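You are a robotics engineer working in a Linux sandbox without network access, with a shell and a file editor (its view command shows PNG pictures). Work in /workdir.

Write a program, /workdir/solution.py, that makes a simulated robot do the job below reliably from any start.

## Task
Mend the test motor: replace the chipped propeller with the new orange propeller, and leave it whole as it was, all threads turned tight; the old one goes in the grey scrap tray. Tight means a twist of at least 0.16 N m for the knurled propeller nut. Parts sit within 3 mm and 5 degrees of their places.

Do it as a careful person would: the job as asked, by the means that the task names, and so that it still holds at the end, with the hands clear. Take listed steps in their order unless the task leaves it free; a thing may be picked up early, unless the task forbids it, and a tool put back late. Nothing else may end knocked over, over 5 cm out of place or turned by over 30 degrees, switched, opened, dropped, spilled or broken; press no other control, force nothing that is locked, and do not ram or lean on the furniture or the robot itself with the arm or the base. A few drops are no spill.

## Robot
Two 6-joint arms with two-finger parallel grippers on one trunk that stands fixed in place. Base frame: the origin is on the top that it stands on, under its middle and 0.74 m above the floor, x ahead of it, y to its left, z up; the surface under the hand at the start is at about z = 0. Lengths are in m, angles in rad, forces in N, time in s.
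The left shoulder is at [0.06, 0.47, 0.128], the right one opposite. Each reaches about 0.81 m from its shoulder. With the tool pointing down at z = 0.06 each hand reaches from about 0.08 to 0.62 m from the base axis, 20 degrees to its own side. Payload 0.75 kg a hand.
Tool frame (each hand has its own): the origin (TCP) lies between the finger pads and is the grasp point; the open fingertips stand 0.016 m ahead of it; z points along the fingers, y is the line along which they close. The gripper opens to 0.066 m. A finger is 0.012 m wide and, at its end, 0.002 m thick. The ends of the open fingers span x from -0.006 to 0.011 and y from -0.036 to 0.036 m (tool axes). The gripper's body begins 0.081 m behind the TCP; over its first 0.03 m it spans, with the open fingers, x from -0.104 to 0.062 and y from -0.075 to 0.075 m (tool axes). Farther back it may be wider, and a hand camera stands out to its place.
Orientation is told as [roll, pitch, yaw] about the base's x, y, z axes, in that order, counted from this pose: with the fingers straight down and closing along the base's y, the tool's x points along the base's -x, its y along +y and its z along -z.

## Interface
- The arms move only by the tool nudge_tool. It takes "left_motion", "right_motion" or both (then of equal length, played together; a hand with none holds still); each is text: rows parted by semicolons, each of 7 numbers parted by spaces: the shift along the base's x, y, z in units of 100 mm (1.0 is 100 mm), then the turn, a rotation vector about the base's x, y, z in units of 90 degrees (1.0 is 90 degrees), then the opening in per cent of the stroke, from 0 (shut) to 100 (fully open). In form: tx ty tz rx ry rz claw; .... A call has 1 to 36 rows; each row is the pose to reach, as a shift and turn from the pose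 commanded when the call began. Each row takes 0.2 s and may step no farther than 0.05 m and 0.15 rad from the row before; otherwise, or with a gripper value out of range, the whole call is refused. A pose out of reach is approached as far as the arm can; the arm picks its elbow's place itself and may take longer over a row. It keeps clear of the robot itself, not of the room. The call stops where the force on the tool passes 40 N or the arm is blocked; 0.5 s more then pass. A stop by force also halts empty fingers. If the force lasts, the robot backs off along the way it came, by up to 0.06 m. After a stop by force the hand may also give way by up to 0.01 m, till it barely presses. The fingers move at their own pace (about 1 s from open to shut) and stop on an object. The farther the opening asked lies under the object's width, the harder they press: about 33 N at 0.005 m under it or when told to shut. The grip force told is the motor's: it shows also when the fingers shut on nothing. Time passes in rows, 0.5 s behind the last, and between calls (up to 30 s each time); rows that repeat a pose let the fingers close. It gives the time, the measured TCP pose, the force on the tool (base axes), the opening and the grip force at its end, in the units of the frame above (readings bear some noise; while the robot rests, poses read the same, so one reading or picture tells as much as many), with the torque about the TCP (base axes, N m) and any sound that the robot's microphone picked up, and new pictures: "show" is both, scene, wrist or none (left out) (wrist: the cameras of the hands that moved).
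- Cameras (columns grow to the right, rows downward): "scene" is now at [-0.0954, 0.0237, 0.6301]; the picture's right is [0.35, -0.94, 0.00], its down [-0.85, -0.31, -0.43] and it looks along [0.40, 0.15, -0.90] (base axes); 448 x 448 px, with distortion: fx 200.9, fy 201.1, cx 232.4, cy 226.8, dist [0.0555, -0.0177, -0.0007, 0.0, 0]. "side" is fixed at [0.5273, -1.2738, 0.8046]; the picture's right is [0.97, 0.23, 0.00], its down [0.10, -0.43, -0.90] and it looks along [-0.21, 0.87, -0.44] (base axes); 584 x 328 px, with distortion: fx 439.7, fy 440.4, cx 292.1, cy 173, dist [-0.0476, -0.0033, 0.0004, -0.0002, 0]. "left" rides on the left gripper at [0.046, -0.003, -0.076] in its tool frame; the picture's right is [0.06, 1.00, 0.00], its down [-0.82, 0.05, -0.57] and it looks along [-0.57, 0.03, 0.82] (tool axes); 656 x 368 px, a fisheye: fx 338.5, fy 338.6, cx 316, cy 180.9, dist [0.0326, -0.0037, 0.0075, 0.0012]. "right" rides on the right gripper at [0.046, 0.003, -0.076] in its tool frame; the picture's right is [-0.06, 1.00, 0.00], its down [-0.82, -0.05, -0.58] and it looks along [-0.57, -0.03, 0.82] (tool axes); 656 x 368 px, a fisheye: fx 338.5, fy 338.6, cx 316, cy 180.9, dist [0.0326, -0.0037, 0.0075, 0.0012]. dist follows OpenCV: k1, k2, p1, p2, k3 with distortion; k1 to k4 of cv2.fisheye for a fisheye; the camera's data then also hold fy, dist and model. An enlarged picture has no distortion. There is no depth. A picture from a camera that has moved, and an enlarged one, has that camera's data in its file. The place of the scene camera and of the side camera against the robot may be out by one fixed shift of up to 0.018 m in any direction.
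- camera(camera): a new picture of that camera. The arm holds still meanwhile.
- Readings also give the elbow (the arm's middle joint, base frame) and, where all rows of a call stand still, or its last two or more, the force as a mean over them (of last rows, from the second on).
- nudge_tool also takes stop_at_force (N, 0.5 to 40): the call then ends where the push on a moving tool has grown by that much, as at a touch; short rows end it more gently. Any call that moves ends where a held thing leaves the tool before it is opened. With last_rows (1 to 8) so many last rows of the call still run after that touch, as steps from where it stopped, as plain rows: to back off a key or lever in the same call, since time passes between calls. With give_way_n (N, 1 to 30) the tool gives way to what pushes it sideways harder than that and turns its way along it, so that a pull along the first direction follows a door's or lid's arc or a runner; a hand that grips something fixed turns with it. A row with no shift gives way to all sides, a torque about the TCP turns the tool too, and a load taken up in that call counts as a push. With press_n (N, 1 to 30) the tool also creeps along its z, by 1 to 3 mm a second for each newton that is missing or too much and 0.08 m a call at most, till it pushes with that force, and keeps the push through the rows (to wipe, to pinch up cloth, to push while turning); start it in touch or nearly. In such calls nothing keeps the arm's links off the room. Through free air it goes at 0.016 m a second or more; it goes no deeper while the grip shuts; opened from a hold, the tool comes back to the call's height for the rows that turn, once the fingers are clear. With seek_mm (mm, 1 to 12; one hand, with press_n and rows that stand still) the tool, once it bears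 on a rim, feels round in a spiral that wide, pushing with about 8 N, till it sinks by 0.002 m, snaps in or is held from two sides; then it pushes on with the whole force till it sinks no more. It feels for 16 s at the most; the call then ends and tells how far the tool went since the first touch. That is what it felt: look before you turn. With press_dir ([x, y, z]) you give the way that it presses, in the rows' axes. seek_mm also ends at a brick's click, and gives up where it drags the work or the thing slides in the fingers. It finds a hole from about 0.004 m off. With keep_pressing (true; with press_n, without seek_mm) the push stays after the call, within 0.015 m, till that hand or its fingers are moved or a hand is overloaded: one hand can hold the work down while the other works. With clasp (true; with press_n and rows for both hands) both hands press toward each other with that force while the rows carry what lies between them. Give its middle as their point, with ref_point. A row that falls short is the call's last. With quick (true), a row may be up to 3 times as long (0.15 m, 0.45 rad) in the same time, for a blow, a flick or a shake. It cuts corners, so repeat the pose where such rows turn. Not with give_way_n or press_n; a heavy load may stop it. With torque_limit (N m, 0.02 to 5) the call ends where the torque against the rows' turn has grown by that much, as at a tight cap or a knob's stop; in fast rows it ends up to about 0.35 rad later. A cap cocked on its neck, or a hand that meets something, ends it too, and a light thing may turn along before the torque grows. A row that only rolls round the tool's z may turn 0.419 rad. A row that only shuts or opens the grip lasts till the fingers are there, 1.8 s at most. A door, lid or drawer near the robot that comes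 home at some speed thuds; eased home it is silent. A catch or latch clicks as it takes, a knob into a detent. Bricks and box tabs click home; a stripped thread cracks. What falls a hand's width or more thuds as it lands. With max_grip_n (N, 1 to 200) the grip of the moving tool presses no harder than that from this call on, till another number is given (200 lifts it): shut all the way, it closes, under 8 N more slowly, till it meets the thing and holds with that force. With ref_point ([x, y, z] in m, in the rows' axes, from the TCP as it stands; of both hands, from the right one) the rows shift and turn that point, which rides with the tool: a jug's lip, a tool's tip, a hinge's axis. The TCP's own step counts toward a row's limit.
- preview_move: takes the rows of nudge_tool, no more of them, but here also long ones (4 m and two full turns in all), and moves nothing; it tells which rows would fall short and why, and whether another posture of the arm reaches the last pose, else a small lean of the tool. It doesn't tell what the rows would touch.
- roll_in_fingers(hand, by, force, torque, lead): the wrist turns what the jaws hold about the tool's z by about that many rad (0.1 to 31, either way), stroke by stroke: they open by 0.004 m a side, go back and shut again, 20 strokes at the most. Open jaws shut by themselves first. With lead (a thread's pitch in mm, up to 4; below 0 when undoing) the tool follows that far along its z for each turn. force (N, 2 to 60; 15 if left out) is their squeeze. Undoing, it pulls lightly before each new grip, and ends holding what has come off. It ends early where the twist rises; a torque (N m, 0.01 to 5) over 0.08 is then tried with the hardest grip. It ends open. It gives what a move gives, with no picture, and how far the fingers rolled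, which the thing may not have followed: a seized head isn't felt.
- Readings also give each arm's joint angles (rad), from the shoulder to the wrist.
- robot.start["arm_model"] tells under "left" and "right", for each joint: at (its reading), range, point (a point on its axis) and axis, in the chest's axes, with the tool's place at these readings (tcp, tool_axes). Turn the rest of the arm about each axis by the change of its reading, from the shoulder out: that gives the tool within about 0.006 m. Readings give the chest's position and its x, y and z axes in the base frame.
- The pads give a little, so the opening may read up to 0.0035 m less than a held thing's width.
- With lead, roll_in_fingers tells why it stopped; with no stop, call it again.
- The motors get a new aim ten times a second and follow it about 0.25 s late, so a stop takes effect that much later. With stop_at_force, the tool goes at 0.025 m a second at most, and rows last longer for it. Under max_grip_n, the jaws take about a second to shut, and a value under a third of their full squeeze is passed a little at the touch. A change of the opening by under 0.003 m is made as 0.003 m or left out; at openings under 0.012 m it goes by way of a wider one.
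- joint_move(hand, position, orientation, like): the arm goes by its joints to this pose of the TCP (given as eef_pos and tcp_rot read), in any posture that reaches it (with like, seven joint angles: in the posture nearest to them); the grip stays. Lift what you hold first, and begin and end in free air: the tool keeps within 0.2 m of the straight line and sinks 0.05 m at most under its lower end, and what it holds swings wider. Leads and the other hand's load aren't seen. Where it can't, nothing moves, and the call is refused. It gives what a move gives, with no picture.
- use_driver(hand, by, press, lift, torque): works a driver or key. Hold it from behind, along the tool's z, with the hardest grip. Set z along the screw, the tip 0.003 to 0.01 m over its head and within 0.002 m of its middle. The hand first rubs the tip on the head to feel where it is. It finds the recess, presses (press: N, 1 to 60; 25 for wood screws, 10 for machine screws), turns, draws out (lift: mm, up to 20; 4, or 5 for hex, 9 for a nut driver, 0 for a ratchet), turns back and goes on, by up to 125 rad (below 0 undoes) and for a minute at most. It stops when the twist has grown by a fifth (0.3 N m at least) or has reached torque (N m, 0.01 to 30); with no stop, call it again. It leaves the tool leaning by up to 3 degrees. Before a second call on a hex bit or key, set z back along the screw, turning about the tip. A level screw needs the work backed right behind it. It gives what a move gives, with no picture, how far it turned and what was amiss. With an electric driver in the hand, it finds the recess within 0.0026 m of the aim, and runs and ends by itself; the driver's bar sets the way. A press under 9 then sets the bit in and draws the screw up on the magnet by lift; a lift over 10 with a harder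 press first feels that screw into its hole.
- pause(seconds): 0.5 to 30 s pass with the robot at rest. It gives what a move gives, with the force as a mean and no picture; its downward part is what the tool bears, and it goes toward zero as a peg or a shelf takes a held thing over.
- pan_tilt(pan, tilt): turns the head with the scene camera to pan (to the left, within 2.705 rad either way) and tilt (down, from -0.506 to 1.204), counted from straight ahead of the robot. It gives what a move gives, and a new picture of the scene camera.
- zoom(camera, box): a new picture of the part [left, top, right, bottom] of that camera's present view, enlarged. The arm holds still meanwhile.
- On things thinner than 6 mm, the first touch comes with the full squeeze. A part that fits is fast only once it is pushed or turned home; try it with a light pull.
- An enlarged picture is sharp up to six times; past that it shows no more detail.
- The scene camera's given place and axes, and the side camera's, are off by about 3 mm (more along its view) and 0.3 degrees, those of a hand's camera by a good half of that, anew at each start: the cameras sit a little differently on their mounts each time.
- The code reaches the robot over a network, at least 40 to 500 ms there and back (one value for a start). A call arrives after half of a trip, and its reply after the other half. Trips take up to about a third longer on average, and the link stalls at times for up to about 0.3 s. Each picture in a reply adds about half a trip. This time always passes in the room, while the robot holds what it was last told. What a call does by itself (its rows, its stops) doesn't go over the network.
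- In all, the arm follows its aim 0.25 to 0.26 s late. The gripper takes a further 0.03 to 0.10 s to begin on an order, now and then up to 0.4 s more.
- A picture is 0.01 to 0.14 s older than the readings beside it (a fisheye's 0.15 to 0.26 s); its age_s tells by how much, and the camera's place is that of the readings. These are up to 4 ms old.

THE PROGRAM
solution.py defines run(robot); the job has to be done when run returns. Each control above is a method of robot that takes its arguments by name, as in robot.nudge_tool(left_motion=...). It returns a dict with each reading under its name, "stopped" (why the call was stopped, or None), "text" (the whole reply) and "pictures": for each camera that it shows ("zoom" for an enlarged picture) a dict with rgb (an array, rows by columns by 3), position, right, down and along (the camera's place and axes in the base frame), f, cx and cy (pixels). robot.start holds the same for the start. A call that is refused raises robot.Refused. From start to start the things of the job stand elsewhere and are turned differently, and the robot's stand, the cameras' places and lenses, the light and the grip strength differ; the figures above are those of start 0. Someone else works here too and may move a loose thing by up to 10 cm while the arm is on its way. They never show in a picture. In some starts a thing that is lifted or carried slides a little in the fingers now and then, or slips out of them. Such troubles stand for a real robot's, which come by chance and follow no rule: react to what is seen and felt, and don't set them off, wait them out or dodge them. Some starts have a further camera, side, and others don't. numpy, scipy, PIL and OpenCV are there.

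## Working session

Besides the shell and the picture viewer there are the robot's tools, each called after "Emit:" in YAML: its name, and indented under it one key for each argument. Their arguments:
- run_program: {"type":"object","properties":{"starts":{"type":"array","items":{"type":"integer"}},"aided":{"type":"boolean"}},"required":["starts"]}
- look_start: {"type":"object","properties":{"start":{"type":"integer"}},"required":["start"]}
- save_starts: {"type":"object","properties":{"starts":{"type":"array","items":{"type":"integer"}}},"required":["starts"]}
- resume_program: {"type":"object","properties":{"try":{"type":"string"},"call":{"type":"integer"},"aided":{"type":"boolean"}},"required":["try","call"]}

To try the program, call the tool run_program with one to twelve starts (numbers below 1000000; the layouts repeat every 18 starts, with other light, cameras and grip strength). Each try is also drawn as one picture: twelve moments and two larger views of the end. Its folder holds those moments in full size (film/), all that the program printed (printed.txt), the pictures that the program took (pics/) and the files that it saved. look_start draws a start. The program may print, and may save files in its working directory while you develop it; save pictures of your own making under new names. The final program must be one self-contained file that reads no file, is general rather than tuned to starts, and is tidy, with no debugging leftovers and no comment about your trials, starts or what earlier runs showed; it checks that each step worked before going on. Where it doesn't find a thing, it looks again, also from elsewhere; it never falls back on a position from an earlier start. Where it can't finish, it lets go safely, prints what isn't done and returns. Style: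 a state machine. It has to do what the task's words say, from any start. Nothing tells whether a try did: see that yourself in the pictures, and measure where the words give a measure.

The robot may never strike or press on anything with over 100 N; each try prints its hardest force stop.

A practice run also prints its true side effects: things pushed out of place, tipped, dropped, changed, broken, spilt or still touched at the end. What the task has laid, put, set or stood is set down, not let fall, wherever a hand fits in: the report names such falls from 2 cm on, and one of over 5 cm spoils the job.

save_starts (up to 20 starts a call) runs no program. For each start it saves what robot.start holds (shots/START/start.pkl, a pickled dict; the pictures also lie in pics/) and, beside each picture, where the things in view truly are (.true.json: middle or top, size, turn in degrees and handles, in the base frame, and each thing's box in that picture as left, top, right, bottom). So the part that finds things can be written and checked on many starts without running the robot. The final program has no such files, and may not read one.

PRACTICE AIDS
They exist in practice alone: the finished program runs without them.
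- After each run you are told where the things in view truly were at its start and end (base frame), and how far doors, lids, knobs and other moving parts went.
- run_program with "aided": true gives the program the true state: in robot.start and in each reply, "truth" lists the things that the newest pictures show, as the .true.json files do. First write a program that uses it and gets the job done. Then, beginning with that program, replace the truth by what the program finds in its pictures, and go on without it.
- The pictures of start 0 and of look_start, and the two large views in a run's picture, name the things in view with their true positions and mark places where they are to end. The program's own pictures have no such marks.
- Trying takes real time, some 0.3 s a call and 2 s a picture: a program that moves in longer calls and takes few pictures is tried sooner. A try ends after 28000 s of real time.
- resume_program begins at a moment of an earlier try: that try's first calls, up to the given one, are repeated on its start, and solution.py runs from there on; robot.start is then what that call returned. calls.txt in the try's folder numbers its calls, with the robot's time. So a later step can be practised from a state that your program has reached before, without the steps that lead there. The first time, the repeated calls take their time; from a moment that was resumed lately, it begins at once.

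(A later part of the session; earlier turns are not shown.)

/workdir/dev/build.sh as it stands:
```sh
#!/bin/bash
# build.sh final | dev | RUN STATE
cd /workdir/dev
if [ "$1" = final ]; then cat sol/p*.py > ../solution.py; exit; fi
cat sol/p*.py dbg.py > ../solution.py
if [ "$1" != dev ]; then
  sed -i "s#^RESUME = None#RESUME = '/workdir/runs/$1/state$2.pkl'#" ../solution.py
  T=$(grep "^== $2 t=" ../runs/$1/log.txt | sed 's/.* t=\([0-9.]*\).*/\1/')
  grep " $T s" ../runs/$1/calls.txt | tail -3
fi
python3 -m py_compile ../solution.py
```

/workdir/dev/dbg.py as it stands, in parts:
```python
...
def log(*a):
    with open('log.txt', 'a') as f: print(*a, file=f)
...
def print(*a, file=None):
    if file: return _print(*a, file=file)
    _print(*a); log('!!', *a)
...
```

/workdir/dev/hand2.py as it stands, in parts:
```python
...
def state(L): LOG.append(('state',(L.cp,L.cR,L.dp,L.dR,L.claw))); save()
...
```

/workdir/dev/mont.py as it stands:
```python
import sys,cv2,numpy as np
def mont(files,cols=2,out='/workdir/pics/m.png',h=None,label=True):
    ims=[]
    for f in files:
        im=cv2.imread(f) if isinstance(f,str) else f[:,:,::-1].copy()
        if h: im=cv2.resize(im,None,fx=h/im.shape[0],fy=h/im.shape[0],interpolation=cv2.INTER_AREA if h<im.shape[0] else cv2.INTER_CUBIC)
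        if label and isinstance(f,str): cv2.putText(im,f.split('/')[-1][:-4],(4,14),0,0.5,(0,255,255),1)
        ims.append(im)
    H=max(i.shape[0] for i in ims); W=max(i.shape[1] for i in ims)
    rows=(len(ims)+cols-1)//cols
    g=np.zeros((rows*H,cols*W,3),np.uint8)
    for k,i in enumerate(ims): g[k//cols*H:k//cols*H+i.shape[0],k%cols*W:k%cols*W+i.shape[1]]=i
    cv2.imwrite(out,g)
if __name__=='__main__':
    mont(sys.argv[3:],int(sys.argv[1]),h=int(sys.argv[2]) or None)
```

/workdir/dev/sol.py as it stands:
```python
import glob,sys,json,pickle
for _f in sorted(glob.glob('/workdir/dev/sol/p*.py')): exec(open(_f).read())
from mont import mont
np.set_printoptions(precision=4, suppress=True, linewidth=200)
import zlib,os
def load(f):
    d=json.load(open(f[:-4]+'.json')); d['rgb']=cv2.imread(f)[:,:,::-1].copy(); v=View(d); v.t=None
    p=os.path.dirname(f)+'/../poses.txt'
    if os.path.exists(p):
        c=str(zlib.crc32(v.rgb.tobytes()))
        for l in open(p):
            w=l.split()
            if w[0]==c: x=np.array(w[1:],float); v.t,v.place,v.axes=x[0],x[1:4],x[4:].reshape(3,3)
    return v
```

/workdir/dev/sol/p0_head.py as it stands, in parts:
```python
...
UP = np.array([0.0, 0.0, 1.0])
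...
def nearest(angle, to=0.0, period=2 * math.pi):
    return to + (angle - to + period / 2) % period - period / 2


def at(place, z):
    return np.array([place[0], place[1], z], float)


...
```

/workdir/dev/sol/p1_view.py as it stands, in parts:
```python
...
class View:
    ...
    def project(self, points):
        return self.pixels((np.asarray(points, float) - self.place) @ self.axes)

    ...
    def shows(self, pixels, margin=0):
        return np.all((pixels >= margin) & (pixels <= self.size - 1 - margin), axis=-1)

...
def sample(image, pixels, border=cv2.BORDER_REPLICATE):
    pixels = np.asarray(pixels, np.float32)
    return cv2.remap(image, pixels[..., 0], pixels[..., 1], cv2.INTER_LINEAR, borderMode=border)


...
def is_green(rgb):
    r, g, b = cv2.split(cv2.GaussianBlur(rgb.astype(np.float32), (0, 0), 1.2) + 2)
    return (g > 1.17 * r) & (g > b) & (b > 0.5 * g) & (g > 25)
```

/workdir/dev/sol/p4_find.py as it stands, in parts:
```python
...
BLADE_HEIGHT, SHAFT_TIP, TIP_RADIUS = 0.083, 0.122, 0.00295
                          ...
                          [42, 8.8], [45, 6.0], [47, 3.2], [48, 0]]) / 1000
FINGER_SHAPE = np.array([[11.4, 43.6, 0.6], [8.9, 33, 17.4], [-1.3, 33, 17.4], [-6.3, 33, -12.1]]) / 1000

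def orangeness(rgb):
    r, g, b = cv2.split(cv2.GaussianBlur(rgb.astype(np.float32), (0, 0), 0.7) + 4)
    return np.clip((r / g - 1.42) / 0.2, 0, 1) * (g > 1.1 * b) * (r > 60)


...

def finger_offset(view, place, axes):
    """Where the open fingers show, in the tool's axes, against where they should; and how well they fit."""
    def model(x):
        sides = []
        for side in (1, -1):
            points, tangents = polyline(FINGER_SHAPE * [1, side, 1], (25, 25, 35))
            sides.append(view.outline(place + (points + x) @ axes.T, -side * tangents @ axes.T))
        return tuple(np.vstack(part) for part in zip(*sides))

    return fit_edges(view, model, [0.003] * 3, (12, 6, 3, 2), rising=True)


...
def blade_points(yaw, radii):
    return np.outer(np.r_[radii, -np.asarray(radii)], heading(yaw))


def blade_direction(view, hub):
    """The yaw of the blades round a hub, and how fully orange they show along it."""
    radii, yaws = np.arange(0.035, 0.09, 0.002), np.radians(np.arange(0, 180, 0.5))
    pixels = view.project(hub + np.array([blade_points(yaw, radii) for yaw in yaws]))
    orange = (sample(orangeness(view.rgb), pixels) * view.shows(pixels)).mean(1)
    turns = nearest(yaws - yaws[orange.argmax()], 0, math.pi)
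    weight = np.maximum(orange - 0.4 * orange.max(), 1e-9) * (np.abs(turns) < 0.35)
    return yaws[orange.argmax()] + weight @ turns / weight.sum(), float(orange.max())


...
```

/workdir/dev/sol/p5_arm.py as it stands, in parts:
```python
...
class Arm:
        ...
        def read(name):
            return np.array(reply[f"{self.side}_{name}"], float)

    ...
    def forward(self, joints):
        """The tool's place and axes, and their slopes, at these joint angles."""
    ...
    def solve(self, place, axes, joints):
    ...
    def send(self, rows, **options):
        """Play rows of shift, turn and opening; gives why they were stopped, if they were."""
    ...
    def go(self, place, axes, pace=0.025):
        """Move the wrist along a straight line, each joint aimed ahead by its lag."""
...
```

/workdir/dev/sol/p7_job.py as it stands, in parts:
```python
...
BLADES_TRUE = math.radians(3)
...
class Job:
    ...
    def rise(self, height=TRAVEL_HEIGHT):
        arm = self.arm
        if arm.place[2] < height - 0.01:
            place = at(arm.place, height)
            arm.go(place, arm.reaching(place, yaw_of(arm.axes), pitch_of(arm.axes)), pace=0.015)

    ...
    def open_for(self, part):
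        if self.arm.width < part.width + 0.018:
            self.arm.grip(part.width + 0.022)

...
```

View /workdir/pics/m.png

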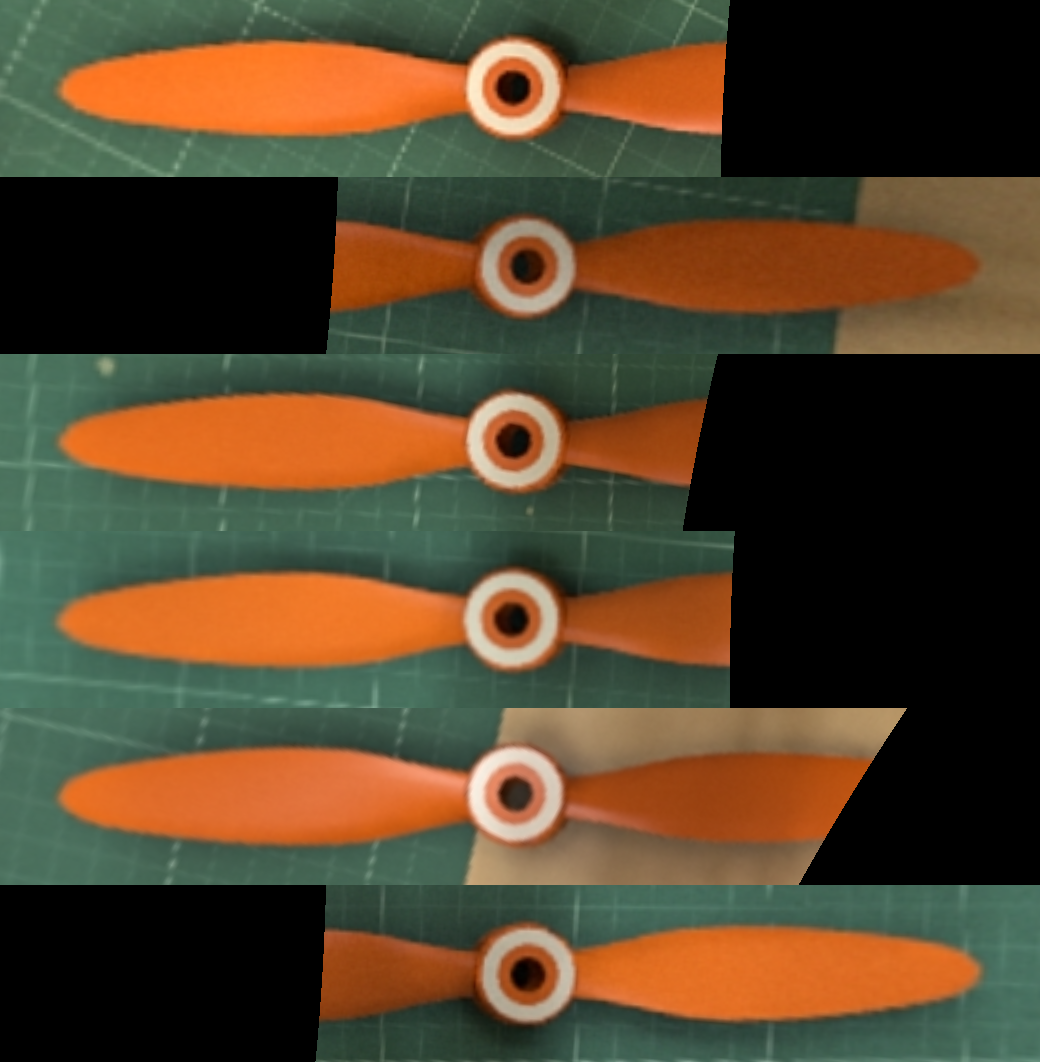

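```bash
cd /workdir/dev; python3 - <<'EOF'
def sub(f, a, b):
    s=open(f).read(); assert s.count(a)==1, (f,a); open(f,'w').write(s.replace(a,b))
F='sol/p4_find.py'
sub(F, '''    pixels = view.project(hub + np.array([blade_points(yaw, radii) for yaw in yaws]))
    orange = (sample(orangeness(view.rgb), pixels) * view.shows(pixels)).mean(1)
    turns = nearest(yaws - yaws[orange.argmax()], 0, math.pi)
    weight = np.maximum(orange - 0.4 * orange.max(), 1e-9) * (np.abs(turns) < 0.35)
    return yaws[orange.argmax()] + weight @ turns / weight.sum(), float(orange.max())
''', '''    def mean_at(layer, points, yaws):
        pixels = view.project(hub + points @ Rotation.from_rotvec(-np.outer(yaws, UP)).as_matrix())
        return (sample(layer, pixels) * view.shows(pixels)).mean(1)

    orange, yaws = orangeness(view.rgb), np.radians(np.arange(0, 180, 1.0))
    fullness = mean_at(orange, blade_points(0, np.arange(0.035, 0.09, 0.002)), yaws)
    yaws = yaws[fullness.argmax()] + np.radians(np.arange(-18, 18, 0.2))
    blade = np.array([[r, k * np.interp(r, *BLADE_SHAPE.T), 0]
                      for r in np.arange(0.024, 0.1, 0.003) for k in np.linspace(-0.97, 0.97, 25)])
    evidence = orange - (1 - orange) * ~is_black(view.rgb)
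    return yaws[mean_at(evidence, np.vstack([blade, -blade]), yaws).argmax()], float(fullness.max())
''')
sub(F, '''    radii, yaws = np.arange(0.035, 0.09, 0.002), np.radians(np.arange(0, 180, 0.5))
''', '')
sub(F, '''along it."""
    def mean_at''', '''along it.

    What is black may be a finger in front of a blade, so it counts neither for nor against.
    """
    def mean_at''')
sub(F, '''FINGER_SHAPE =''', '''BLADE_SHAPE = np.array([[20, 6.6], [40, 10.5], [55, 11.5], [70, 11.1], [90, 9.2], [105, 6.5]]) / 1000
FINGER_SHAPE =''')
sub(F, '''def finger_offset''', '''def is_black(rgb):
    return (cv2.GaussianBlur(rgb, (0, 0), 1.0).max(2) < 85) & ~is_green(rgb)


def finger_offset''')
EOF
cat > t_blade2.py <<'EOF'
exec(open('/workdir/dev/sol.py').read())
import re,time
for r in sys.argv[1:]:
    L=open(f'../runs/{r}/log.txt').read().split('\n')
    V={}
    for f in glob.glob(f'../runs/{r}/pics/*_left.png'):
        v=load(f); V[v.t]=v
    t=top=None
    for k,l in enumerate(L):
        w=l.split()
        if not w: continue
        if w[0]=='==': st=w[3:6]; tr=re.findall(r'\[(?:orangpro|motorsta) \[.*?\] (-?\d+)',l)
        if w[0]=='look': t=float(w[1]); top=None
        if w[0]=='find' and 'propeller' in l: top=np.array(re.findall(r'[-\d.]+',l)[:3],float)/1000-0.006*UP
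        if w[0]=='tip' and top is None: top=at(np.array(re.findall(r'[-\d.]+',l)[:2],float)/1000,BLADE_HEIGHT)
        if w[0]=='blades' and top is not None and t in V:
            t0=time.time(); y,s=blade_direction(V[t],top)
            print(r,st,t,'old',w[1:],'new',round(math.degrees(y)%180,1),round(s,2),'truth before',[int(x)%180 for x in tr],round(time.time()-t0,2))
EOF
python3 t_blade2.py 039_start9 039_start4 039_start3 | cut -c1-170
```

```text
039_start9 ['SURVEY'] 17.8 old ['166.7', '1.0'] new 167.8 0.45 truth before [] 0.05
039_start9 ['TAKE_OFF', 'nut', '[motorsta'] 211.1 old ['80.8', '0.66'] new 81.4 0.66 truth before [82, 167] 0.04
039_start9 ['TAKE_OFF', 'washer', '[motorsta'] 243.6 old ['80.8', '0.64'] new 81.6 0.64 truth before [82, 167] 0.04
039_start9 ['TAKE_OFF', 'chipped', 'propeller'] 302.7 old ['81.3', '0.68'] new 82.0 0.68 truth before [82, 167] 0.04
039_start9 ['SCRAP', 'chipped', 'propeller'] 334.3 old ['10.5', '0.54'] new 5.4 0.54 truth before [82, 167] 0.04
039_start9 ['PICK_UP', 'new', 'propeller'] 376.2 old ['167.4', '0.98'] new 167.6 0.98 truth before [82, 167] 0.04
039_start9 ['PUT_ON', 'new', 'propeller'] 394.9 old ['89.6', '0.54'] new 85.4 0.54 truth before [82, 167] 0.04
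039_start9 ['PUT_ON', 'new', 'propeller'] 399.3 old ['81.8', '0.54'] new 77.4 0.54 truth before [82, 167] 0.04
039_start9 ['PUT_ON', 'new', 'propeller'] 420.2 old ['76.5', '0.62'] new 77.2 0.62 truth before [82, 167] 0.04
039_start9 ['TAKE_OFF', 'new', 'propeller'] 425.6 old ['76.3', '0.64'] new 77.2 0.64 truth before [82, 77] 0.04
039_start9 ['PUT_ON', 'new', 'propeller'] 446.1 old ['87.4', '0.43'] new 80.0 0.43 truth before [82, 80] 0.04
039_start9 ['PUT_ON', 'new', 'propeller'] 450.5 old ['81.9', '0.43'] new 74.4 0.42 truth before [82, 80] 0.04
039_start9 ['PUT_ON', 'new', 'propeller'] 474.2 old ['73.7', '0.66'] new 74.2 0.66 truth before [82, 80] 0.04
039_start9 ['TAKE_OFF', 'new', 'propeller'] 479.6 old ['74.4', '0.66'] new 74.2 0.64 truth before [82, 74] 0.04
039_start9 ['PUT_ON', 'new', 'propeller'] 503.4 old ['86.7', '0.38'] new 79.0 0.4 truth before [82, 78] 0.04
039_start9 ['PUT_ON', 'new', 'propeller'] 507.8 old ['81.7', '0.38'] new 74.0 0.38 truth before [82, 78] 0.04
039_start9 ['PUT_ON', 'new', 'propeller'] 532.3 old ['73.2', '0.66'] new 73.6 0.66 truth before [82, 78] 0.04
039_start9 ['TAKE_OFF', 'new', 'propeller'] 537.9 old ['73.5', '0.66'] new 73.8 0.66 truth before [82, 73] 0.04
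039_start9 ['PUT_ON', 'new', 'propeller'] 559.3 old ['86.0', '0.36'] new 77.8 0.37 truth before [82, 78] 0.04
039_start9 ['PUT_ON', 'new', 'propeller'] 564.0 old ['81.7', '0.37'] new 73.8 0.36 truth before [82, 78] 0.04
039_start9 ['PUT_ON', 'new', 'propeller'] 593.6 old ['73.2', '0.66'] new 73.4 0.66 truth before [82, 78] 0.04
039_start9 ['TAKE_OFF', 'new', 'propeller'] 599.1 old ['73.4', '0.64'] new 73.4 0.64 truth before [82, 73] 0.04
039_start9 ['PUT_ON', 'new', 'propeller'] 617.5 old ['82.6', '0.29'] new 74.8 0.29 truth before [82, 74] 0.04
039_start9 ['PUT_ON', 'new', 'propeller'] 622.1 old ['81.6', '0.29'] new 74.0 0.29 truth before [82, 74] 0.04
039_start9 ['PUT_ON', 'new', 'propeller'] 644.1 old ['74.3', '0.66'] new 73.2 0.66 truth before [82, 74] 0.04
039_start9 ['TAKE_OFF', 'new', 'propeller'] 649.7 old ['73.2', '0.66'] new 73.2 0.65 truth before [82, 73] 0.04
039_start9 ['PUT_ON', 'new', 'propeller'] 668.9 old ['84.7', '0.31'] new 76.0 0.31 truth before [82, 76] 0.04
039_start9 ['PUT_ON', 'new', 'propeller'] 673.3 old ['75.6', '0.25'] new 70.2 0.25 truth before [82, 76] 0.04
039_start9 ['PUT_ON', 'new', 'propeller'] 717.9 old ['72.3', '0.65'] new 71.0 0.65 truth before [82, 76] 0.04
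039_start4 ['SURVEY'] 17.3 old ['80.6', '1.0'] new 80.4 1.0 truth before [] 0.04
039_start4 ['TAKE_OFF', 'nut', '[motorsta'] 206.3 old ['86.6', '0.5'] new 91.8 0.5 truth before [92, 81] 0.04
039_start4 ['TAKE_OFF', 'washer', '[motorsta'] 254.1 old ['86.7', '0.5'] new 91.8 0.5 truth before [92, 81] 0.04
039_start4 ['TAKE_OFF', 'chipped', 'propeller'] 293.9 old ['86.7', '0.5'] new 91.8 0.5 truth before [92, 81] 0.04
039_start4 ['SCRAP', 'chipped', 'propeller'] 322.1 old ['177.2', '0.54'] new 177.0 0.54 truth before [92, 81] 0.04
039_start4 ['PICK_UP', 'new', 'propeller'] 346.3 old ['80.8', '0.62'] new 80.8 0.62 truth before [92, 81] 0.04
039_start4 ['PUT_ON', 'new', 'propeller'] 364.2 old ['90.6', '0.52'] new 90.8 0.52 truth before [92, 80] 0.04
039_start4 ['PUT_ON', 'new', 'propeller'] 368.8 old ['91.6', '0.52'] new 91.6 0.52 truth before [92, 80] 0.04
039_start4 ['PUT_ON', 'new', 'propeller'] 395.3 old ['91.9', '0.5'] new 91.8 0.5 truth before [92, 80] 0.04
039_start4 ['PUT_ON', 'washer', '[motorsta'] 442.3 old ['92.0', '0.5'] new 92.0 0.5 truth before [92, 92] 0.04
039_start4 ['PUT_ON', 'nut', '[motorsta'] 503.1 old ['91.9', '0.5'] new 91.8 0.5 truth before [92, 92] 0.04
039_start3 ['SURVEY'] 10.6 old ['153.1', '1.0'] new 153.6 0.5 truth before [] 0.04
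039_start3 ['TAKE_OFF', 'nut', '[motorsta'] 191.9 old ['94.0', '0.5'] new 94.0 0.5 truth before [94, 153] 0.04
039_start3 ['TAKE_OFF', 'washer', '[motorsta'] 232.0 old ['93.9', '0.5'] new 94.0 0.5 truth before [94, 153] 0.04
039_start3 ['TAKE_OFF', 'chipped', 'propeller'] 278.9 old ['94.0', '0.5'] new 94.0 0.5 truth before [94, 153] 0.04
039_start3 ['SCRAP', 'chipped', 'propeller'] 305.0 old ['2.8', '0.52'] new 3.0 0.52 truth before [94, 153] 0.04
039_start3 ['PICK_UP', 'new', 'propeller'] 326.3 old ['153.2', '0.66'] new 153.2 0.66 truth before [94, 153] 0.04
039_start3 ['PUT_ON', 'new', 'propeller'] 348.4 old ['95.4', '0.55'] new 95.6 0.55 truth before [94, 154] 0.04
039_start3 ['PUT_ON', 'new', 'propeller'] 352.3 old ['93.7', '0.55'] new 93.8 0.55 truth before [94, 154] 0.04
039_start3 ['PUT_ON', 'new', 'propeller'] 373.2 old ['94.0', '0.5'] new 93.8 0.5 truth before [94, 154] 0.04
039_start3 ['PUT_ON', 'washer', '[motorsta'] 424.3 old ['94.0', '0.5'] new 93.8 0.5 truth before [94, 94] 0.04
039_start3 ['PUT_ON', 'nut', '[motorsta'] 474.0 old ['94.0', '0.5'] new 93.8 0.5 truth before [94, 93] 0.04
```

```bash
cd /workdir/runs; for r in 039_start3 039_start5 039_start11 039_start7; do echo $r; grep "^==" $r/log.txt | sed -E 's/^== ([0-9]+) t=([0-9.]+) ([A-Z_]+ [a-z ]*)\[motorsta (\[[^]]*\] -?[0-9]+).*/\1 \2 \3 \4/' | cut -c1-70 | awk '{k=$(NF-3) $(NF-2) $NF; if(k!=p) print prev " -> " $0; p=k; prev=$3 " " $4}'; done; awk '/^== .*SNAP_ON/{f=1} f' 039_start3/log.txt | cut -c1-200 | head -12
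```

```text
039_start3
 -> == 1 t=0.0 SURVEY  
t=0.0 SURVEY -> 2 10.6 TAKE_OFF spinner  [255. 153.  61.] -86
UNSCREW nut -> 5 175.0 TAKE_OFF nut  [255. 154.  61.] -86
SCREW_ON nut -> 18 588.6 PICK_UP spinner  [252. 156.  61.] -88
039_start5
 -> == 1 t=0.0 SURVEY  
t=0.0 SURVEY -> 2 17.2 TAKE_OFF spinner  [388.  48.  61.] -82
UNSCREW nut -> 5 176.9 TAKE_OFF nut  [387.  48.  61.] -82
SCREW_ON nut -> 18 599.2 PICK_UP spinner  [386.  50.  61.] -82
039_start11
 -> == 1 t=0.0 SURVEY  
t=0.0 SURVEY -> 2 12.4 TAKE_OFF spinner  [344. 160.  61.] -71
SCREW_ON nut -> 18 576.9 PICK_UP spinner  [342. 161.  61.] -71
039_start7
 -> == 1 t=0.0 SURVEY  
t=0.0 SURVEY -> 2 15.1 TAKE_OFF spinner  [315. 146.  61.] -25
SCREW_ON nut -> 21 618.0 PICK_UP spinner  [314. 147.  61.] -25
== 20 t=644.7 SNAP_ON spinner [motorsta [252. 156.  61.] -88 0] [orangpro [251. 156.  83.] -88 0] [whitecon [252. 156. 116.] -74 0] [chipppro [236. -39.  10.] -178 0] [thickwas [252. 157.  93.] -87 0]
    settle 644.7 [-1.4 -0.2 -0.3]
    look 644.7 True [17.8 -5.8  1.2] [ 1.1 -1.6  2. ] tcp [269.5 155.2 165.6]
    find spinner [268.2 152.1 139. ] d [-0.1  0.3  0. ] 0.74
    grip 647.4 16.0 16.1 tcp [269.8 155.2 166.4] F [-1.6  0.3 -1.4]
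    settle 648.2 [-0.6 -0.3  0. ]
    slide 651.3 True [ 0.8  0.  -0.6] z 152.0 F [ 2.  -0.7  4.3]
      SOUND 654.3 heard: snap {'heard': 'snap'}
    press 654.3 None tcp [268.  154.1 150.2] F [ 2.5 -1.3  6. ] 16.5
    grip 657.4 61.0 61.0 tcp [267.3 155.  171.9] F [ 1.9 -3.5  0. ]
== 21 t=657.4 INSPECT  [motorsta [252. 156.  61.] -88 0] [orangpro [251. 156.  83.] -88 0] [whitecon [252. 156. 115.] -74 0] [chipppro [236. -39.  10.] -178 0] [thickwas [252. 157.  93.] -87 0] [knurl
== 22 t=661.7 DONE  [motorsta [252. 156.  61.] -88 0] [orangpro [251. 156.  83.] -88 0] [whitecon [252. 156. 115.] -74 0] [chipppro [236. -39.  10.] -178 0] [thickwas [252. 157.  93.] -87 0] [knurlnut
```

```bash
cd /workdir/runs; awk '/^== .*SCREW_ON/{f=1} /^== .*PICK_UP spinner/{f=0} f' 039_start3/log.txt | grep -E "tip|roll|grip|STOP|onshaft" | cut -c1-130 | tail -62
```

```text
    grip 475.7 48.0 48.3 tcp [272.  152.7 166.1] F [ 3.6 -6.5  1.7]
    tip [271.1 149.4] d [-0.1  0.4] 0.96
    tip [271.1 149.2] d [ 0.  -0.2] 0.91
    onshaft 119.2 0.82
    grip 485.0 0.0 24.9 tcp [271.  148.9 123.7] F [-3.3  4.1  0.3]
    roll 488.8 -2.85 -2.837 T 0.04 tcp [270.2 148.7 122.8] F [-1.   0.8  2.3] 24.9
    grip 489.9 36.0 35.7 tcp [270.6 148.9 122.8] F [ 0.   0.3 -0.3]
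    roll 493.3 2.85 2.834 T -0.02 tcp [270.8 148.9 122.8] F [ 1.6 -1.3  1.6] 35.7
    tip [271.  149.2] d [-0.2  0. ] 0.83
    onshaft 118.0 0.72
    grip 497.9 0.0 25.3 tcp [271.  149.5 121.4] F [-0.8  0.7  0.2]
    roll 502.1 -2.85 -2.835 T 0.07 tcp [270.3 148.6 120.6] F [ 0.2 -2.7  0.6] 25.3
    grip 503.3 36.0 36.3 tcp [270.7 149.  120.6] F [ 0.2 -1.1 -1.3]
    roll 506.6 2.85 2.834 T 0.03 tcp [270.9 149.2 121.1] F [-1.1  0.7 -1.1] 36.3
    tip [270.9 149.2] d [-0.1 -0.1] 0.78
    onshaft 116.7 0.7
    grip 510.5 0.0 25.5 tcp [271.1 148.8 121.2] F [ 1.8 -2.6  1. ]
    roll 514.3 -2.85 -2.836 T 0.09 tcp [271.1 148.5 120.7] F [ 2.6 -3.8 -0.6] 25.5
    grip 515.5 36.0 36.5 tcp [271.7 148.9 120.9] F [-1.3  2.  -1.9]
    roll 518.8 2.85 2.832 T 0.01 tcp [271.3 148.5 121.2] F [-1.2  0.5 -2.3] 36.5
    tip [270.8 149.2] d [-0.1 -0. ] 0.76
    onshaft 115.6 0.69
    grip 522.8 0.0 24.9 tcp [271.  147.7 119.9] F [ 1.1 -2.5  1.5]
    roll 528.1 -2.85 -2.841 T 0.03 tcp [271.3 147.9 118.8] F [ 0.6 -2.6 -0.6] 24.5
    grip 529.3 36.0 35.5 tcp [271.8 148.2 118.9] F [-0.6  2.2 -2.1]
    roll 532.7 2.85 2.835 T 0.04 tcp [271.2 148.  119.2] F [ 1.1 -2.  -0.7] 35.5
    tip [270.5 149.7] d [-0.2  0.5] 0.77
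    onshaft 114.7 0.71
    grip 537.4 0.0 24.9 tcp [270.3 150.2 118. ] F [ 0.1 -2.8  0.1]
    roll 541.6 -2.85 -2.832 T 0.05 tcp [267.4 151.  117.6] F [-3.8  2.   0.3] 24.7
    grip 542.9 36.0 35.7 tcp [267.6 151.2 117.7] F [ 1.1 -2.3  0.2]
    roll 546.3 2.85 2.838 T 0.0 tcp [268.  151.5 117.8] F [ 2.2 -3.6  0.6] 35.7
    tip [268.8 151.3] d [-1.7  1.6] 0.75
    onshaft 113.5 0.71
    grip 550.2 0.0 25.3 tcp [269.  151.2 117.9] F [-1.4 -1.8  0.3]
    roll 553.6 -2.85 -2.837 T 0.06 tcp [268.6 150.7 117.9] F [-1.3 -1.2 -1.9] 25.3
    grip 554.7 36.0 36.3 tcp [268.9 150.8 118. ] F [ 0.1 -0.9 -1.4]
    roll 558.1 2.85 2.838 T -0.01 tcp [269.  151.1 118.3] F [ 1.8 -2.9  0.4] 36.3
    tip [268.6 151.4] d [-0.3  0.1] 0.79
    onshaft 112.5 0.71
    grip 562.1 0.0 25.3 tcp [268.3 151.  115.6] F [ 1.5 -1.7  0.1]
      STOP 570.7 nudge_tool stopped in row 21 (left hand): the torque grew by the amount asked; the commanded pose is now the meas
    roll 570.7 -2.85 -1.152 T -0.24 tcp [268.5 151.  115.6] F [-0.2 -0.6  0.9] 24.5
    grip 572.6 36.0 35.5 tcp [268.  151.4 115.7] F [-3.5  4.4 -2.8]
    roll 575.4 2.85 2.839 T 0.0 tcp [267.3 151.1 115.8] F [ 1.  -0.3 -0.9] 35.5
    tip [268.4 151.6] d [-0.2  0.2] 0.78
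    onshaft 111.7 0.75
    roll 580.1 2.73 2.745 T 0.01 tcp [267.9 151.8 115.5] F [ 3.9 -8.  -0.4] 35.5
    roll 580.8 2.68 2.686 T 0.02 tcp [268.3 152.7 115.6] F [ 3.6 -7.3 -1.5] 35.5
    roll 581.6 2.63 2.64 T -0.01 tcp [268.3 152.7 115.6] F [ 3.3 -4.2 -2. ] 35.5
    roll 582.4 2.58 2.586 T 0.02 tcp [268.7 153.  115.7] F [ 1.7 -3.  -2.6] 35.5
    grip 583.5 0.0 24.5 tcp [268.2 153.  115.8] F [ 0.9 -2.7  0.4]
    roll 584.3 2.53 2.55 T 0.22 tcp [268.2 153.1 115.8] F [-1.5 -1.5  0.5] 24.5
    roll 585.0 2.48 2.5 T 0.24 tcp [268.4 153.2 115.8] F [-3.2  2.4 -1.8] 24.3
    grip 586.0 36.0 36.5 tcp [268.4 153.1 115.9] F [ 0.3 -0.7 -2.1]
```

```bash
cd /workdir/dev; cat > ed.py <<'EOF'
def sub(f, a, b):
    f='/workdir/dev/'+{'J':'sol/p7_job.py','A':'sol/p5_arm.py','F':'sol/p4_find.py','E':'sol/p6_eyes.py','V':'sol/p1_view.py','H':'sol/p0_head.py','G':'sol/p2_grid.py','X':'sol/p3_edges.py','D':'dbg.py'}.get(f,f)
    s=open(f).read(); assert s.count(a)==1, (f,s.count(a),a); open(f,'w').write(s.replace(a,b))
EOF
python3 - <<'EOF'
from ed import sub
sub('A', '''        """Push down harder and harder, up to a force, till that sound is heard."""
        for _ in range(24):
            if self.aim is None or until in self.heard or self.force[2] > force:
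                return
            self.aim = self.solve(self.forward(self.aim)[0] - 0.0012 * UP, self.forward(self.aim)[1], self.aim)
            self.send([(-0.0012 * UP, np.zeros(3), self.opening)])
''', '''        """Push down harder and harder, up to a force, till that sound is heard; then draw back."""
        depth, stopped = 0.0, None
        while not stopped and until not in self.heard and self.force[2] < force and depth < 0.06:
            step = 0.002 if self.force[2] < 15 else 0.0012
            depth, stopped = depth + step, self.send([(-step * UP, np.zeros(3), self.opening)])
        self.send([((depth + 0.012) * k / 4 * UP, np.zeros(3), self.opening) for k in range(1, 5)])
        self.aim = None
''')
sub('J', '''            arm.go(place + 0.015 * UP, axes, pace=0.01)
            self.open_for(spinner)
''', '''            self.open_for(spinner)
            self.rise()
''')
sub('J', '''self.crooked = orange > 0.3 and abs(nearest(blades - self.blade_yaw, 0, math.pi)) > BLADES_TRUE''', '''self.crooked = bool(orange > 0.3 and abs(nearest(blades - self.blade_yaw, 0, math.pi)) > BLADES_TRUE)''')
sub('J', '''            except Trouble as trouble:
                print(f"{state.name}''', '''            except (Trouble, self.robot.Refused, np.linalg.LinAlgError) as trouble:
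                print(f"{state.name}''')
EOF
./build.sh dev
```

```text
(no output)
```

Emit:
run_program:
  starts: [9,6,8,10,12,13,14,15,16,17]
  aided: true

```text
start 9: the program ran to its end; ended at 740 s after 630 calls; force stops 0; side effects: none; picture: runs/040_start9/film.png
truly, at the start (base frame, m): motor test stand middle [0.444, 0.046, 0.061], turned -98.0 degrees; orange propeller middle [0.198, 0.113, 0.006], turned 167.0 degrees; white spinner cone middle [0.444, 0.046, 0.115], turned -98.0 degrees; chipped propeller middle [0.446, 0.056, 0.083], turned -98.0 degrees; scrap top [0.294, -0.122, 0.004], turned -88.0 degrees; grey scrap tray middle [0.294, -0.122, 0.011], turned -88.0 degrees; yellow supply lead middle [0.316, -0.251, 0.003]; yellow plug middle [0.355, -0.29, 0.006], turned -90.0 degrees; white plug middle [0.374, -0.343, 0.006], turned -90.0 degrees; leaflet middle [0.653, 0.069, 0.133], turned -90.0 degrees; white lead middle [0.279, -0.395, 0.002]
truly, at the end (base frame, m): motor test stand middle [0.443, 0.047, 0.061], turned -98.0 degrees; orange propeller middle [0.444, 0.047, 0.083], turned -99.0 degrees; white spinner cone middle [0.443, 0.047, 0.115], turned -97.0 degrees; chipped propeller middle [0.305, -0.126, 0.01], turned -170.0 degrees; scrap top [0.292, -0.119, 0.004], turned -88.0 degrees; white lead middle [0.279, -0.395, 0.002]; white plug middle [0.374, -0.447, 0.006], turned -90.0 degrees; red plug middle [0.378, -0.493, 0.006], turned -90.0 degrees; white plug middle [0.374, -0.343, 0.006], turned -90.0 degrees; yellow plug middle [0.355, -0.29, 0.006], turned -90.0 degrees; yellow supply lead middle [0.316, -0.251, 0.003]; purple hard-case pack middle [0.472, -0.625, 0.028], turned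 -90.0 degrees; grey scrap tray middle [0.292, -0.119, 0.011], turned -88.0 degrees
PICK_UP (nut): a move was stopped (stopped in row 5 (left hand): the held thing left the tool; the commanded pose is now the measured one)
The motor is mended.

start 6: the program ran to its end; ended at 708 s after 562 calls; force stops 0; side effects: none; picture: runs/040_start6/film.png
truly, at the start (base frame, m): motor test stand middle [0.289, 0.057, 0.061], turned -107.0 degrees; orange propeller middle [0.254, 0.212, 0.006], turned 178.0 degrees; white spinner cone middle [0.289, 0.057, 0.115], turned -107.0 degrees; chipped propeller middle [0.292, 0.067, 0.083], turned -107.0 degrees; scrap top [0.272, -0.092, 0.004], turned -94.0 degrees; grey scrap tray middle [0.272, -0.092, 0.011], turned -94.0 degrees; yellow supply lead middle [0.316, -0.25, 0.003]; yellow plug middle [0.355, -0.29, 0.006], turned -90.0 degrees; white plug middle [0.375, -0.343, 0.006], turned -90.0 degrees; leaflet middle [0.629, 0.175, 0.133], turned -85.0 degrees; white lead middle [0.279, -0.395, 0.002]; white plug middle [0.375, -0.447, 0.006], turned -90.0 degrees
truly, at the end (base frame, m): motor test stand middle [0.286, 0.062, 0.061], turned -108.0 degrees; orange propeller middle [0.286, 0.062, 0.083], turned -108.0 degrees; white spinner cone middle [0.286, 0.062, 0.115], turned -106.0 degrees; chipped propeller middle [0.267, -0.094, 0.01], turned 177.0 degrees; scrap top [0.272, -0.092, 0.004], turned -94.0 degrees; white lead middle [0.279, -0.395, 0.002]; white plug middle [0.375, -0.447, 0.006], turned -90.0 degrees; red plug middle [0.378, -0.493, 0.006], turned -90.0 degrees; white plug middle [0.375, -0.343, 0.006], turned -90.0 degrees; yellow plug middle [0.355,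 -0.29, 0.006], turned -90.0 degrees; yellow supply lead middle [0.316, -0.25, 0.003]; purple hard-case pack middle [0.472, -0.625, 0.028], turned -90.0 degrees; grey scrap tray middle [0.272, -0.092, 0.011], turned -94.0 degrees
The motor is mended.

start 8: the program ran to its end; ended at 527 s after 348 calls; force stops 0; side effects: none; picture: runs/040_start8/film.png
truly, at the start (base frame, m): motor test stand middle [0.369, 0.073, 0.061], turned -64.0 degrees; orange propeller middle [0.24, 0.244, 0.006], turned -21.0 degrees; white spinner cone middle [0.369, 0.073, 0.115], turned -64.0 degrees; chipped propeller middle [0.365, 0.082, 0.083], turned -64.0 degrees; scrap top [0.245, -0.111, 0.004], turned -83.0 degrees; grey scrap tray middle [0.245, -0.111, 0.011], turned -83.0 degrees; yellow supply lead middle [0.316, -0.251, 0.003]; yellow plug middle [0.355, -0.29, 0.006], turned -90.0 degrees; white plug middle [0.374, -0.343, 0.006], turned -90.0 degrees; leaflet middle [0.632, 0.106, 0.133], turned -88.0 degrees; white lead middle [0.279, -0.395, 0.002]; white plug middle [0.374, -0.447, 0.006], turned -90.0 degrees
truly, at the end (base frame, m): motor test stand middle [0.368, 0.074, 0.061], turned -64.0 degrees; orange propeller middle [0.367, 0.074, 0.083], turned 116.0 degrees; thick washer middle [0.41, 0.249, 0.004], turned 21.0 degrees; knurled propeller nut middle [0.411, 0.249, 0.015], turned 90.0 degrees; white spinner cone middle [0.47, 0.199, 0.024], turned -2.0 degrees; chipped propeller middle [0.254, -0.114, 0.01], turned -167.0 degrees; scrap top [0.245, -0.111, 0.004], turned -83.0 degrees; white lead middle [0.279, -0.395, 0.002]; white plug middle [0.374, -0.447, 0.006], turned -90.0 degrees; red plug middle [0.378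, -0.493, 0.006], turned -90.0 degrees; white plug middle [0.374, -0.343, 0.006], turned -90.0 degrees; yellow plug middle [0.355, -0.29, 0.006], turned -90.0 degrees; yellow supply lead middle [0.316, -0.251, 0.003]; purple hard-case pack middle [0.472, -0.625, 0.028], turned -90.0 degrees; grey scrap tray middle [0.245, -0.111, 0.011], turned -83.0 degrees
TAKE_OFF (nut): a move was stopped (stopped in row 1 (left hand): the held thing left the tool; the commanded pose is now the measured one)
PICK_UP (washer): it does not show from close by
PICK_UP (washer): it does not show from close by
PICK_UP (washer): it does not show from close by
PICK_UP (washer): it does not show from close by
PICK_UP (washer): it does not show from close by
PICK_UP (washer): it does not show from close by
Not done: the washer is not on the motor; the nut is not on the motor; the spinner is not on the motor; the nut is not tight; the spinner has not snapped home.

start 10: the program ran to its end; ended at 745 s after 533 calls; force stops 0; side effects: none; picture: runs/040_start10/film.png
truly, at the start (base frame, m): motor test stand middle [0.344, 0.117, 0.061], turned -66.0 degrees; orange propeller middle [0.254, 0.319, 0.006], turned -39.0 degrees; white spinner cone middle [0.344, 0.117, 0.115], turned -66.0 degrees; chipped propeller middle [0.34, 0.126, 0.083], turned -66.0 degrees; scrap top [0.23, -0.069, 0.004], turned -72.0 degrees; grey scrap tray middle [0.23, -0.069, 0.011], turned -72.0 degrees; yellow supply lead middle [0.266, -0.251, 0.003]; leaflet middle [0.566, 0.057, 0.133], turned -88.0 degrees; yellow plug middle [0.305, -0.29, 0.006], turned -90.0 degrees; white plug middle [0.324, -0.343, 0.006], turned -90.0 degrees; white lead middle [0.229, -0.395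, 0.002]
truly, at the end (base frame, m): motor test stand middle [0.344, 0.117, 0.061], turned -66.0 degrees; orange propeller middle [0.344, 0.117, 0.083], turned 114.0 degrees; white spinner cone middle [0.344, 0.117, 0.115], turned -65.0 degrees; chipped propeller middle [0.242, -0.068, 0.01], turned -161.0 degrees; scrap top [0.23, -0.069, 0.004], turned -72.0 degrees; white plug middle [0.324, -0.447, 0.006], turned -90.0 degrees; white lead middle [0.229, -0.395, 0.002]; white plug middle [0.324, -0.343, 0.006], turned -90.0 degrees; red plug middle [0.328, -0.493, 0.006], turned -90.0 degrees; yellow plug middle [0.305, -0.29, 0.006], turned -90.0 degrees; yellow supply lead middle [0.266, -0.251, 0.003]; purple hard-case pack middle [0.422, -0.625, 0.028], turned -90.0 degrees
The motor is mended.

start 12: the program ran to its end; ended at 649 s after 545 calls; force stops 0; side effects: none; picture: runs/040_start12/film.png
truly, at the start (base frame, m): motor test stand middle [0.375, 0.141, 0.061], turned -92.0 degrees; orange propeller middle [0.365, 0.355, 0.006], turned -48.0 degrees; white spinner cone middle [0.375, 0.141, 0.115], turned -92.0 degrees; chipped propeller middle [0.375, 0.151, 0.083], turned -92.0 degrees; scrap top [0.229, -0.085, 0.004], turned -66.0 degrees; grey scrap tray middle [0.229, -0.085, 0.011], turned -66.0 degrees; yellow supply lead middle [0.316, -0.25, 0.003]; yellow plug middle [0.355, -0.29, 0.006], turned -90.0 degrees; leaflet middle [0.629, 0.012, 0.133], turned -86.0 degrees; white plug middle [0.375, -0.343, 0.006], turned -90.0 degrees; white lead middle [0.279, -0.395, 0.002]
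truly, at the end (base frame, m): motor test stand middle [0.375, 0.141, 0.061], turned -92.0 degrees; orange propeller middle [0.375, 0.141, 0.083], turned 88.0 degrees; white spinner cone middle [0.375, 0.141, 0.115], turned -91.0 degrees; chipped propeller middle [0.239, -0.083, 0.01], turned -155.0 degrees; scrap top [0.229, -0.085, 0.004], turned -66.0 degrees; white lead middle [0.279, -0.395, 0.002]; white plug middle [0.375, -0.447, 0.006], turned -90.0 degrees; red plug middle [0.378, -0.493, 0.006], turned -90.0 degrees; white plug middle [0.375, -0.343, 0.006], turned -90.0 degrees; yellow plug middle [0.355, -0.29, 0.006], turned -90.0 degrees; yellow supply lead middle [0.316, -0.25, 0.003]; purple hard-case pack middle [0.472, -0.625, 0.028], turned -90.0 degrees; grey scrap tray middle [0.229, -0.085, 0.011], turned -66.0 degrees
The motor is mended.

start 13: the program ran to its end; ended at 688 s after 539 calls; force stops 0; side effects: none; picture: runs/040_start13/film.png
truly, at the start (base frame, m): motor test stand middle [0.326, 0.129, 0.061], turned -97.0 degrees; orange propeller middle [0.274, 0.304, 0.006], turned 30.0 degrees; white spinner cone middle [0.326, 0.129, 0.115], turned -97.0 degrees; chipped propeller middle [0.327, 0.139, 0.083], turned -97.0 degrees; scrap top [0.277, -0.07, 0.004], turned -73.0 degrees; grey scrap tray middle [0.277, -0.07, 0.011], turned -73.0 degrees; yellow supply lead middle [0.316, -0.251, 0.003]; yellow plug middle [0.355, -0.29, 0.006], turned -90.0 degrees; leaflet middle [0.618, 0.117, 0.133], turned -87.0 degrees; white plug middle [0.374, -0.343, 0.006], turned -90.0 degrees; white lead middle [0.279, -0.395, 0.002]
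truly, at the end (base frame, m): motor test stand middle [0.327, 0.128, 0.061], turned -97.0 degrees; orange propeller middle [0.327, 0.129, 0.083], turned 82.0 degrees; white spinner cone middle [0.327, 0.128, 0.115], turned -143.0 degrees; chipped propeller middle [0.287, -0.068, 0.01], turned -162.0 degrees; scrap top [0.277, -0.07, 0.004], turned -73.0 degrees; white lead middle [0.279, -0.395, 0.002]; white plug middle [0.374, -0.447, 0.006], turned -90.0 degrees; red plug middle [0.378, -0.493, 0.006], turned -90.0 degrees; white plug middle [0.374, -0.343, 0.006], turned -90.0 degrees; yellow plug middle [0.355, -0.29, 0.006], turned -90.0 degrees; yellow supply lead middle [0.316, -0.251, 0.003]; purple hard-case pack middle [0.472, -0.625, 0.028], turned -90.0 degrees
The motor is mended.

start 14: the program ran to its end; ended at 852 s after 560 calls; force stops 0; side effects: none; picture: runs/040_start14/film.png
truly, at the start (base frame, m): motor test stand middle [0.411, 0.073, 0.061], turned -110.0 degrees; orange propeller middle [0.337, 0.238, 0.006], turned -176.0 degrees; white spinner cone middle [0.411, 0.073, 0.115], turned -110.0 degrees; chipped propeller middle [0.414, 0.082, 0.083], turned -110.0 degrees; scrap top [0.285, -0.098, 0.004], turned -77.0 degrees; grey scrap tray middle [0.285, -0.098, 0.011], turned -77.0 degrees; yellow supply lead middle [0.316, -0.251, 0.003]; leaflet middle [0.624, -0.004, 0.133], turned -88.0 degrees; yellow plug middle [0.355, -0.29, 0.006], turned -90.0 degrees; white plug middle [0.374, -0.343, 0.006], turned -90.0 degrees; white lead middle [0.279, -0.395, 0.002]; white plug middle [0.374, -0.447, 0.006], turned -90.0 degrees
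truly, at the end (base frame, m): motor test stand middle [0.411, 0.073, 0.061], turned -110.0 degrees; orange propeller middle [0.411, 0.073, 0.083], turned 69.0 degrees; white spinner cone middle [0.411, 0.073, 0.115], turned -104.0 degrees; chipped propeller middle [0.276, -0.107, 0.01], turned 14.0 degrees; scrap top [0.285, -0.098, 0.004], turned -77.0 degrees; white lead middle [0.279, -0.395, 0.002]; white plug middle [0.374, -0.447, 0.006], turned -90.0 degrees; red plug middle [0.378, -0.493, 0.006], turned -90.0 degrees; white plug middle [0.374, -0.343, 0.006], turned -90.0 degrees; yellow plug middle [0.355, -0.29, 0.006], turned -90.0 degrees; yellow supply lead middle [0.316, -0.251, 0.003]; purple hard-case pack middle [0.472, -0.625, 0.028], turned -90.0 degrees; grey scrap tray middle [0.285, -0.098, 0.011], turned -77.0 degrees
The motor is mended.

start 15: the program ran to its end; ended at 897 s after 659 calls; force stops 0; side effects: none; picture: runs/040_start15/film.png
truly, at the start (base frame, m): motor test stand middle [0.382, 0.099, 0.061], turned -67.0 degrees; orange propeller middle [0.33, 0.285, 0.006], turned 151.0 degrees; white spinner cone middle [0.382, 0.099, 0.115], turned -67.0 degrees; chipped propeller middle [0.379, 0.108, 0.083], turned -67.0 degrees; scrap top [0.263, -0.123, 0.004], turned -76.0 degrees; grey scrap tray middle [0.263, -0.123, 0.011], turned -76.0 degrees; yellow supply lead middle [0.316, -0.25, 0.003]; yellow plug middle [0.355, -0.29, 0.006], turned -90.0 degrees; leaflet middle [0.618, 0.097, 0.133], turned -86.0 degrees; white plug middle [0.375, -0.343, 0.006], turned -90.0 degrees; white lead middle [0.279, -0.395, 0.002]
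truly, at the end (base frame, m): motor test stand middle [0.381, 0.1, 0.061], turned -67.0 degrees; orange propeller middle [0.381, 0.1, 0.083], turned -64.0 degrees; thick washer middle [0.39, 0.407, 0.004], turned 84.0 degrees; knurled propeller nut middle [0.432, 0.186, 0.007], turned -17.0 degrees; white spinner cone middle [0.274, 0.22, 0.024], turned -169.0 degrees; chipped propeller middle [0.274, -0.124, 0.01], turned -164.0 degrees; scrap top [0.263, -0.123, 0.004], turned -76.0 degrees; white lead middle [0.279, -0.395, 0.002]; white plug middle [0.375, -0.447, 0.006], turned -90.0 degrees; red plug middle [0.378, -0.493, 0.006], turned -90.0 degrees; white plug middle [0.375, -0.343, 0.006], turned -90.0 degrees; yellow plug middle [0.355, -0.29, 0.006], turned -90.0 degrees; yellow supply lead middle [0.316, -0.25, 0.003]; purple hard-case pack middle [0.472, -0.625, 0.028], turned -90.0 degrees; grey scrap tray middle [0.263, -0.123, 0.011], turned -76.0 degrees
PICK_UP (washer): it does not show from close by
PICK_UP (washer): it is not where it was
PUT_ON (washer): it does not go onto the shaft
PUT_ON (washer): the propeller is not straight
TAKE_OFF (washer): the fingers closed to 8 mm
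TAKE_OFF (washer): the fingers closed to 8 mm
TAKE_OFF (washer): the fingers closed to 8 mm
TAKE_OFF (washer): the fingers closed to 8 mm
TAKE_OFF (washer): the fingers closed to 8 mm
TAKE_OFF (washer): the fingers closed to 8 mm
Not done: the nut is not on the motor; the spinner is not on the motor; the propeller is not straight; the nut is not tight; the spinner has not snapped home.

start 16: the program ran to its end; ended at 816 s after 581 calls; force stops 0; side effects: none; picture: runs/040_start16/film.png
truly, at the start (base frame, m): motor test stand middle [0.348, 0.085, 0.061], turned -90.0 degrees; orange propeller middle [0.346, 0.27, 0.006], turned 148.0 degrees; white spinner cone middle [0.348, 0.085, 0.115], turned -90.0 degrees; chipped propeller middle [0.348, 0.095, 0.083], turned -90.0 degrees; scrap top [0.265, -0.099, 0.004], turned -92.0 degrees; grey scrap tray middle [0.265, -0.099, 0.011], turned -92.0 degrees; leaflet middle [0.612, 0.149, 0.133], turned -93.0 degrees; yellow supply lead middle [0.316, -0.25, 0.003]; yellow plug middle [0.355, -0.29, 0.006], turned -90.0 degrees; white plug middle [0.375, -0.343, 0.006], turned -90.0 degrees; white lead middle [0.279, -0.395, 0.002]
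truly, at the end (base frame, m): motor test stand middle [0.347, 0.085, 0.061], turned -90.0 degrees; orange propeller middle [0.347, 0.085, 0.083], turned -90.0 degrees; white spinner cone middle [0.347, 0.085, 0.115], turned -85.0 degrees; chipped propeller middle [0.275, -0.104, 0.01], turned 180.0 degrees; scrap top [0.265, -0.099, 0.004], turned -92.0 degrees; white lead middle [0.279, -0.395, 0.002]; white plug middle [0.375, -0.447, 0.006], turned -90.0 degrees; red plug middle [0.378, -0.493, 0.006], turned -90.0 degrees; white plug middle [0.375, -0.343, 0.006], turned -90.0 degrees; yellow plug middle [0.355, -0.29, 0.006], turned -90.0 degrees; yellow supply lead middle [0.316, -0.25, 0.003]; purple hard-case pack middle [0.472, -0.625, 0.028], turned -90.0 degrees; grey scrap tray middle [0.265, -0.099, 0.011], turned -92.0 degrees
The motor is mended.

start 17: the program ran to its end; ended at 669 s after 570 calls; force stops 0; side effects: none; picture: runs/040_start17/film.png
truly, at the start (base frame, m): motor test stand middle [0.265, 0.255, 0.061], turned -146.0 degrees; orange propeller middle [0.412, 0.281, 0.006], turned 99.0 degrees; white spinner cone middle [0.265, 0.255, 0.115], turned -146.0 degrees; chipped propeller middle [0.273, 0.26, 0.083], turned -146.0 degrees; scrap top [0.342, 0.029, 0.004], turned -102.0 degrees; purple hard-case pack middle [0.472, -0.525, 0.028], turned -90.0 degrees; red plug middle [0.378, -0.393, 0.006], turned -90.0 degrees; white plug middle [0.374, -0.347, 0.006], turned -90.0 degrees; white lead middle [0.279, -0.295, 0.002]; white plug middle [0.374, -0.243, 0.006], turned -90.0 degrees; yellow plug middle [0.355, -0.19, 0.006], turned -90.0 degrees; yellow supply lead middle [0.316, -0.151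, 0.003]; green receiver battery middle [0.358, -0.85, 0.015], turned -6.0 degrees
truly, at the end (base frame, m): motor test stand middle [0.258, 0.263, 0.061], turned -143.0 degrees; orange propeller middle [0.258, 0.263, 0.083], turned 38.0 degrees; white spinner cone middle [0.258, 0.263, 0.115], turned -139.0 degrees; chipped propeller middle [0.348, 0.024, 0.01], turned 166.0 degrees; scrap top [0.342, 0.029, 0.004], turned -102.0 degrees; purple hard-case pack middle [0.472, -0.525, 0.028], turned -90.0 degrees; red plug middle [0.378, -0.393, 0.006], turned -90.0 degrees; white plug middle [0.374, -0.347, 0.006], turned -90.0 degrees; white lead middle [0.279, -0.295, 0.002]; white plug middle [0.374, -0.243, 0.006], turned -90.0 degrees; yellow plug middle [0.355, -0.19, 0.006], turned -90.0 degrees; yellow supply lead middle [0.316, -0.151, 0.003]; green receiver battery middle [0.358, -0.85, 0.015], turned -6.0 degrees
UNSCREW (nut): the motor does not show where it was
The motor is mended.
```

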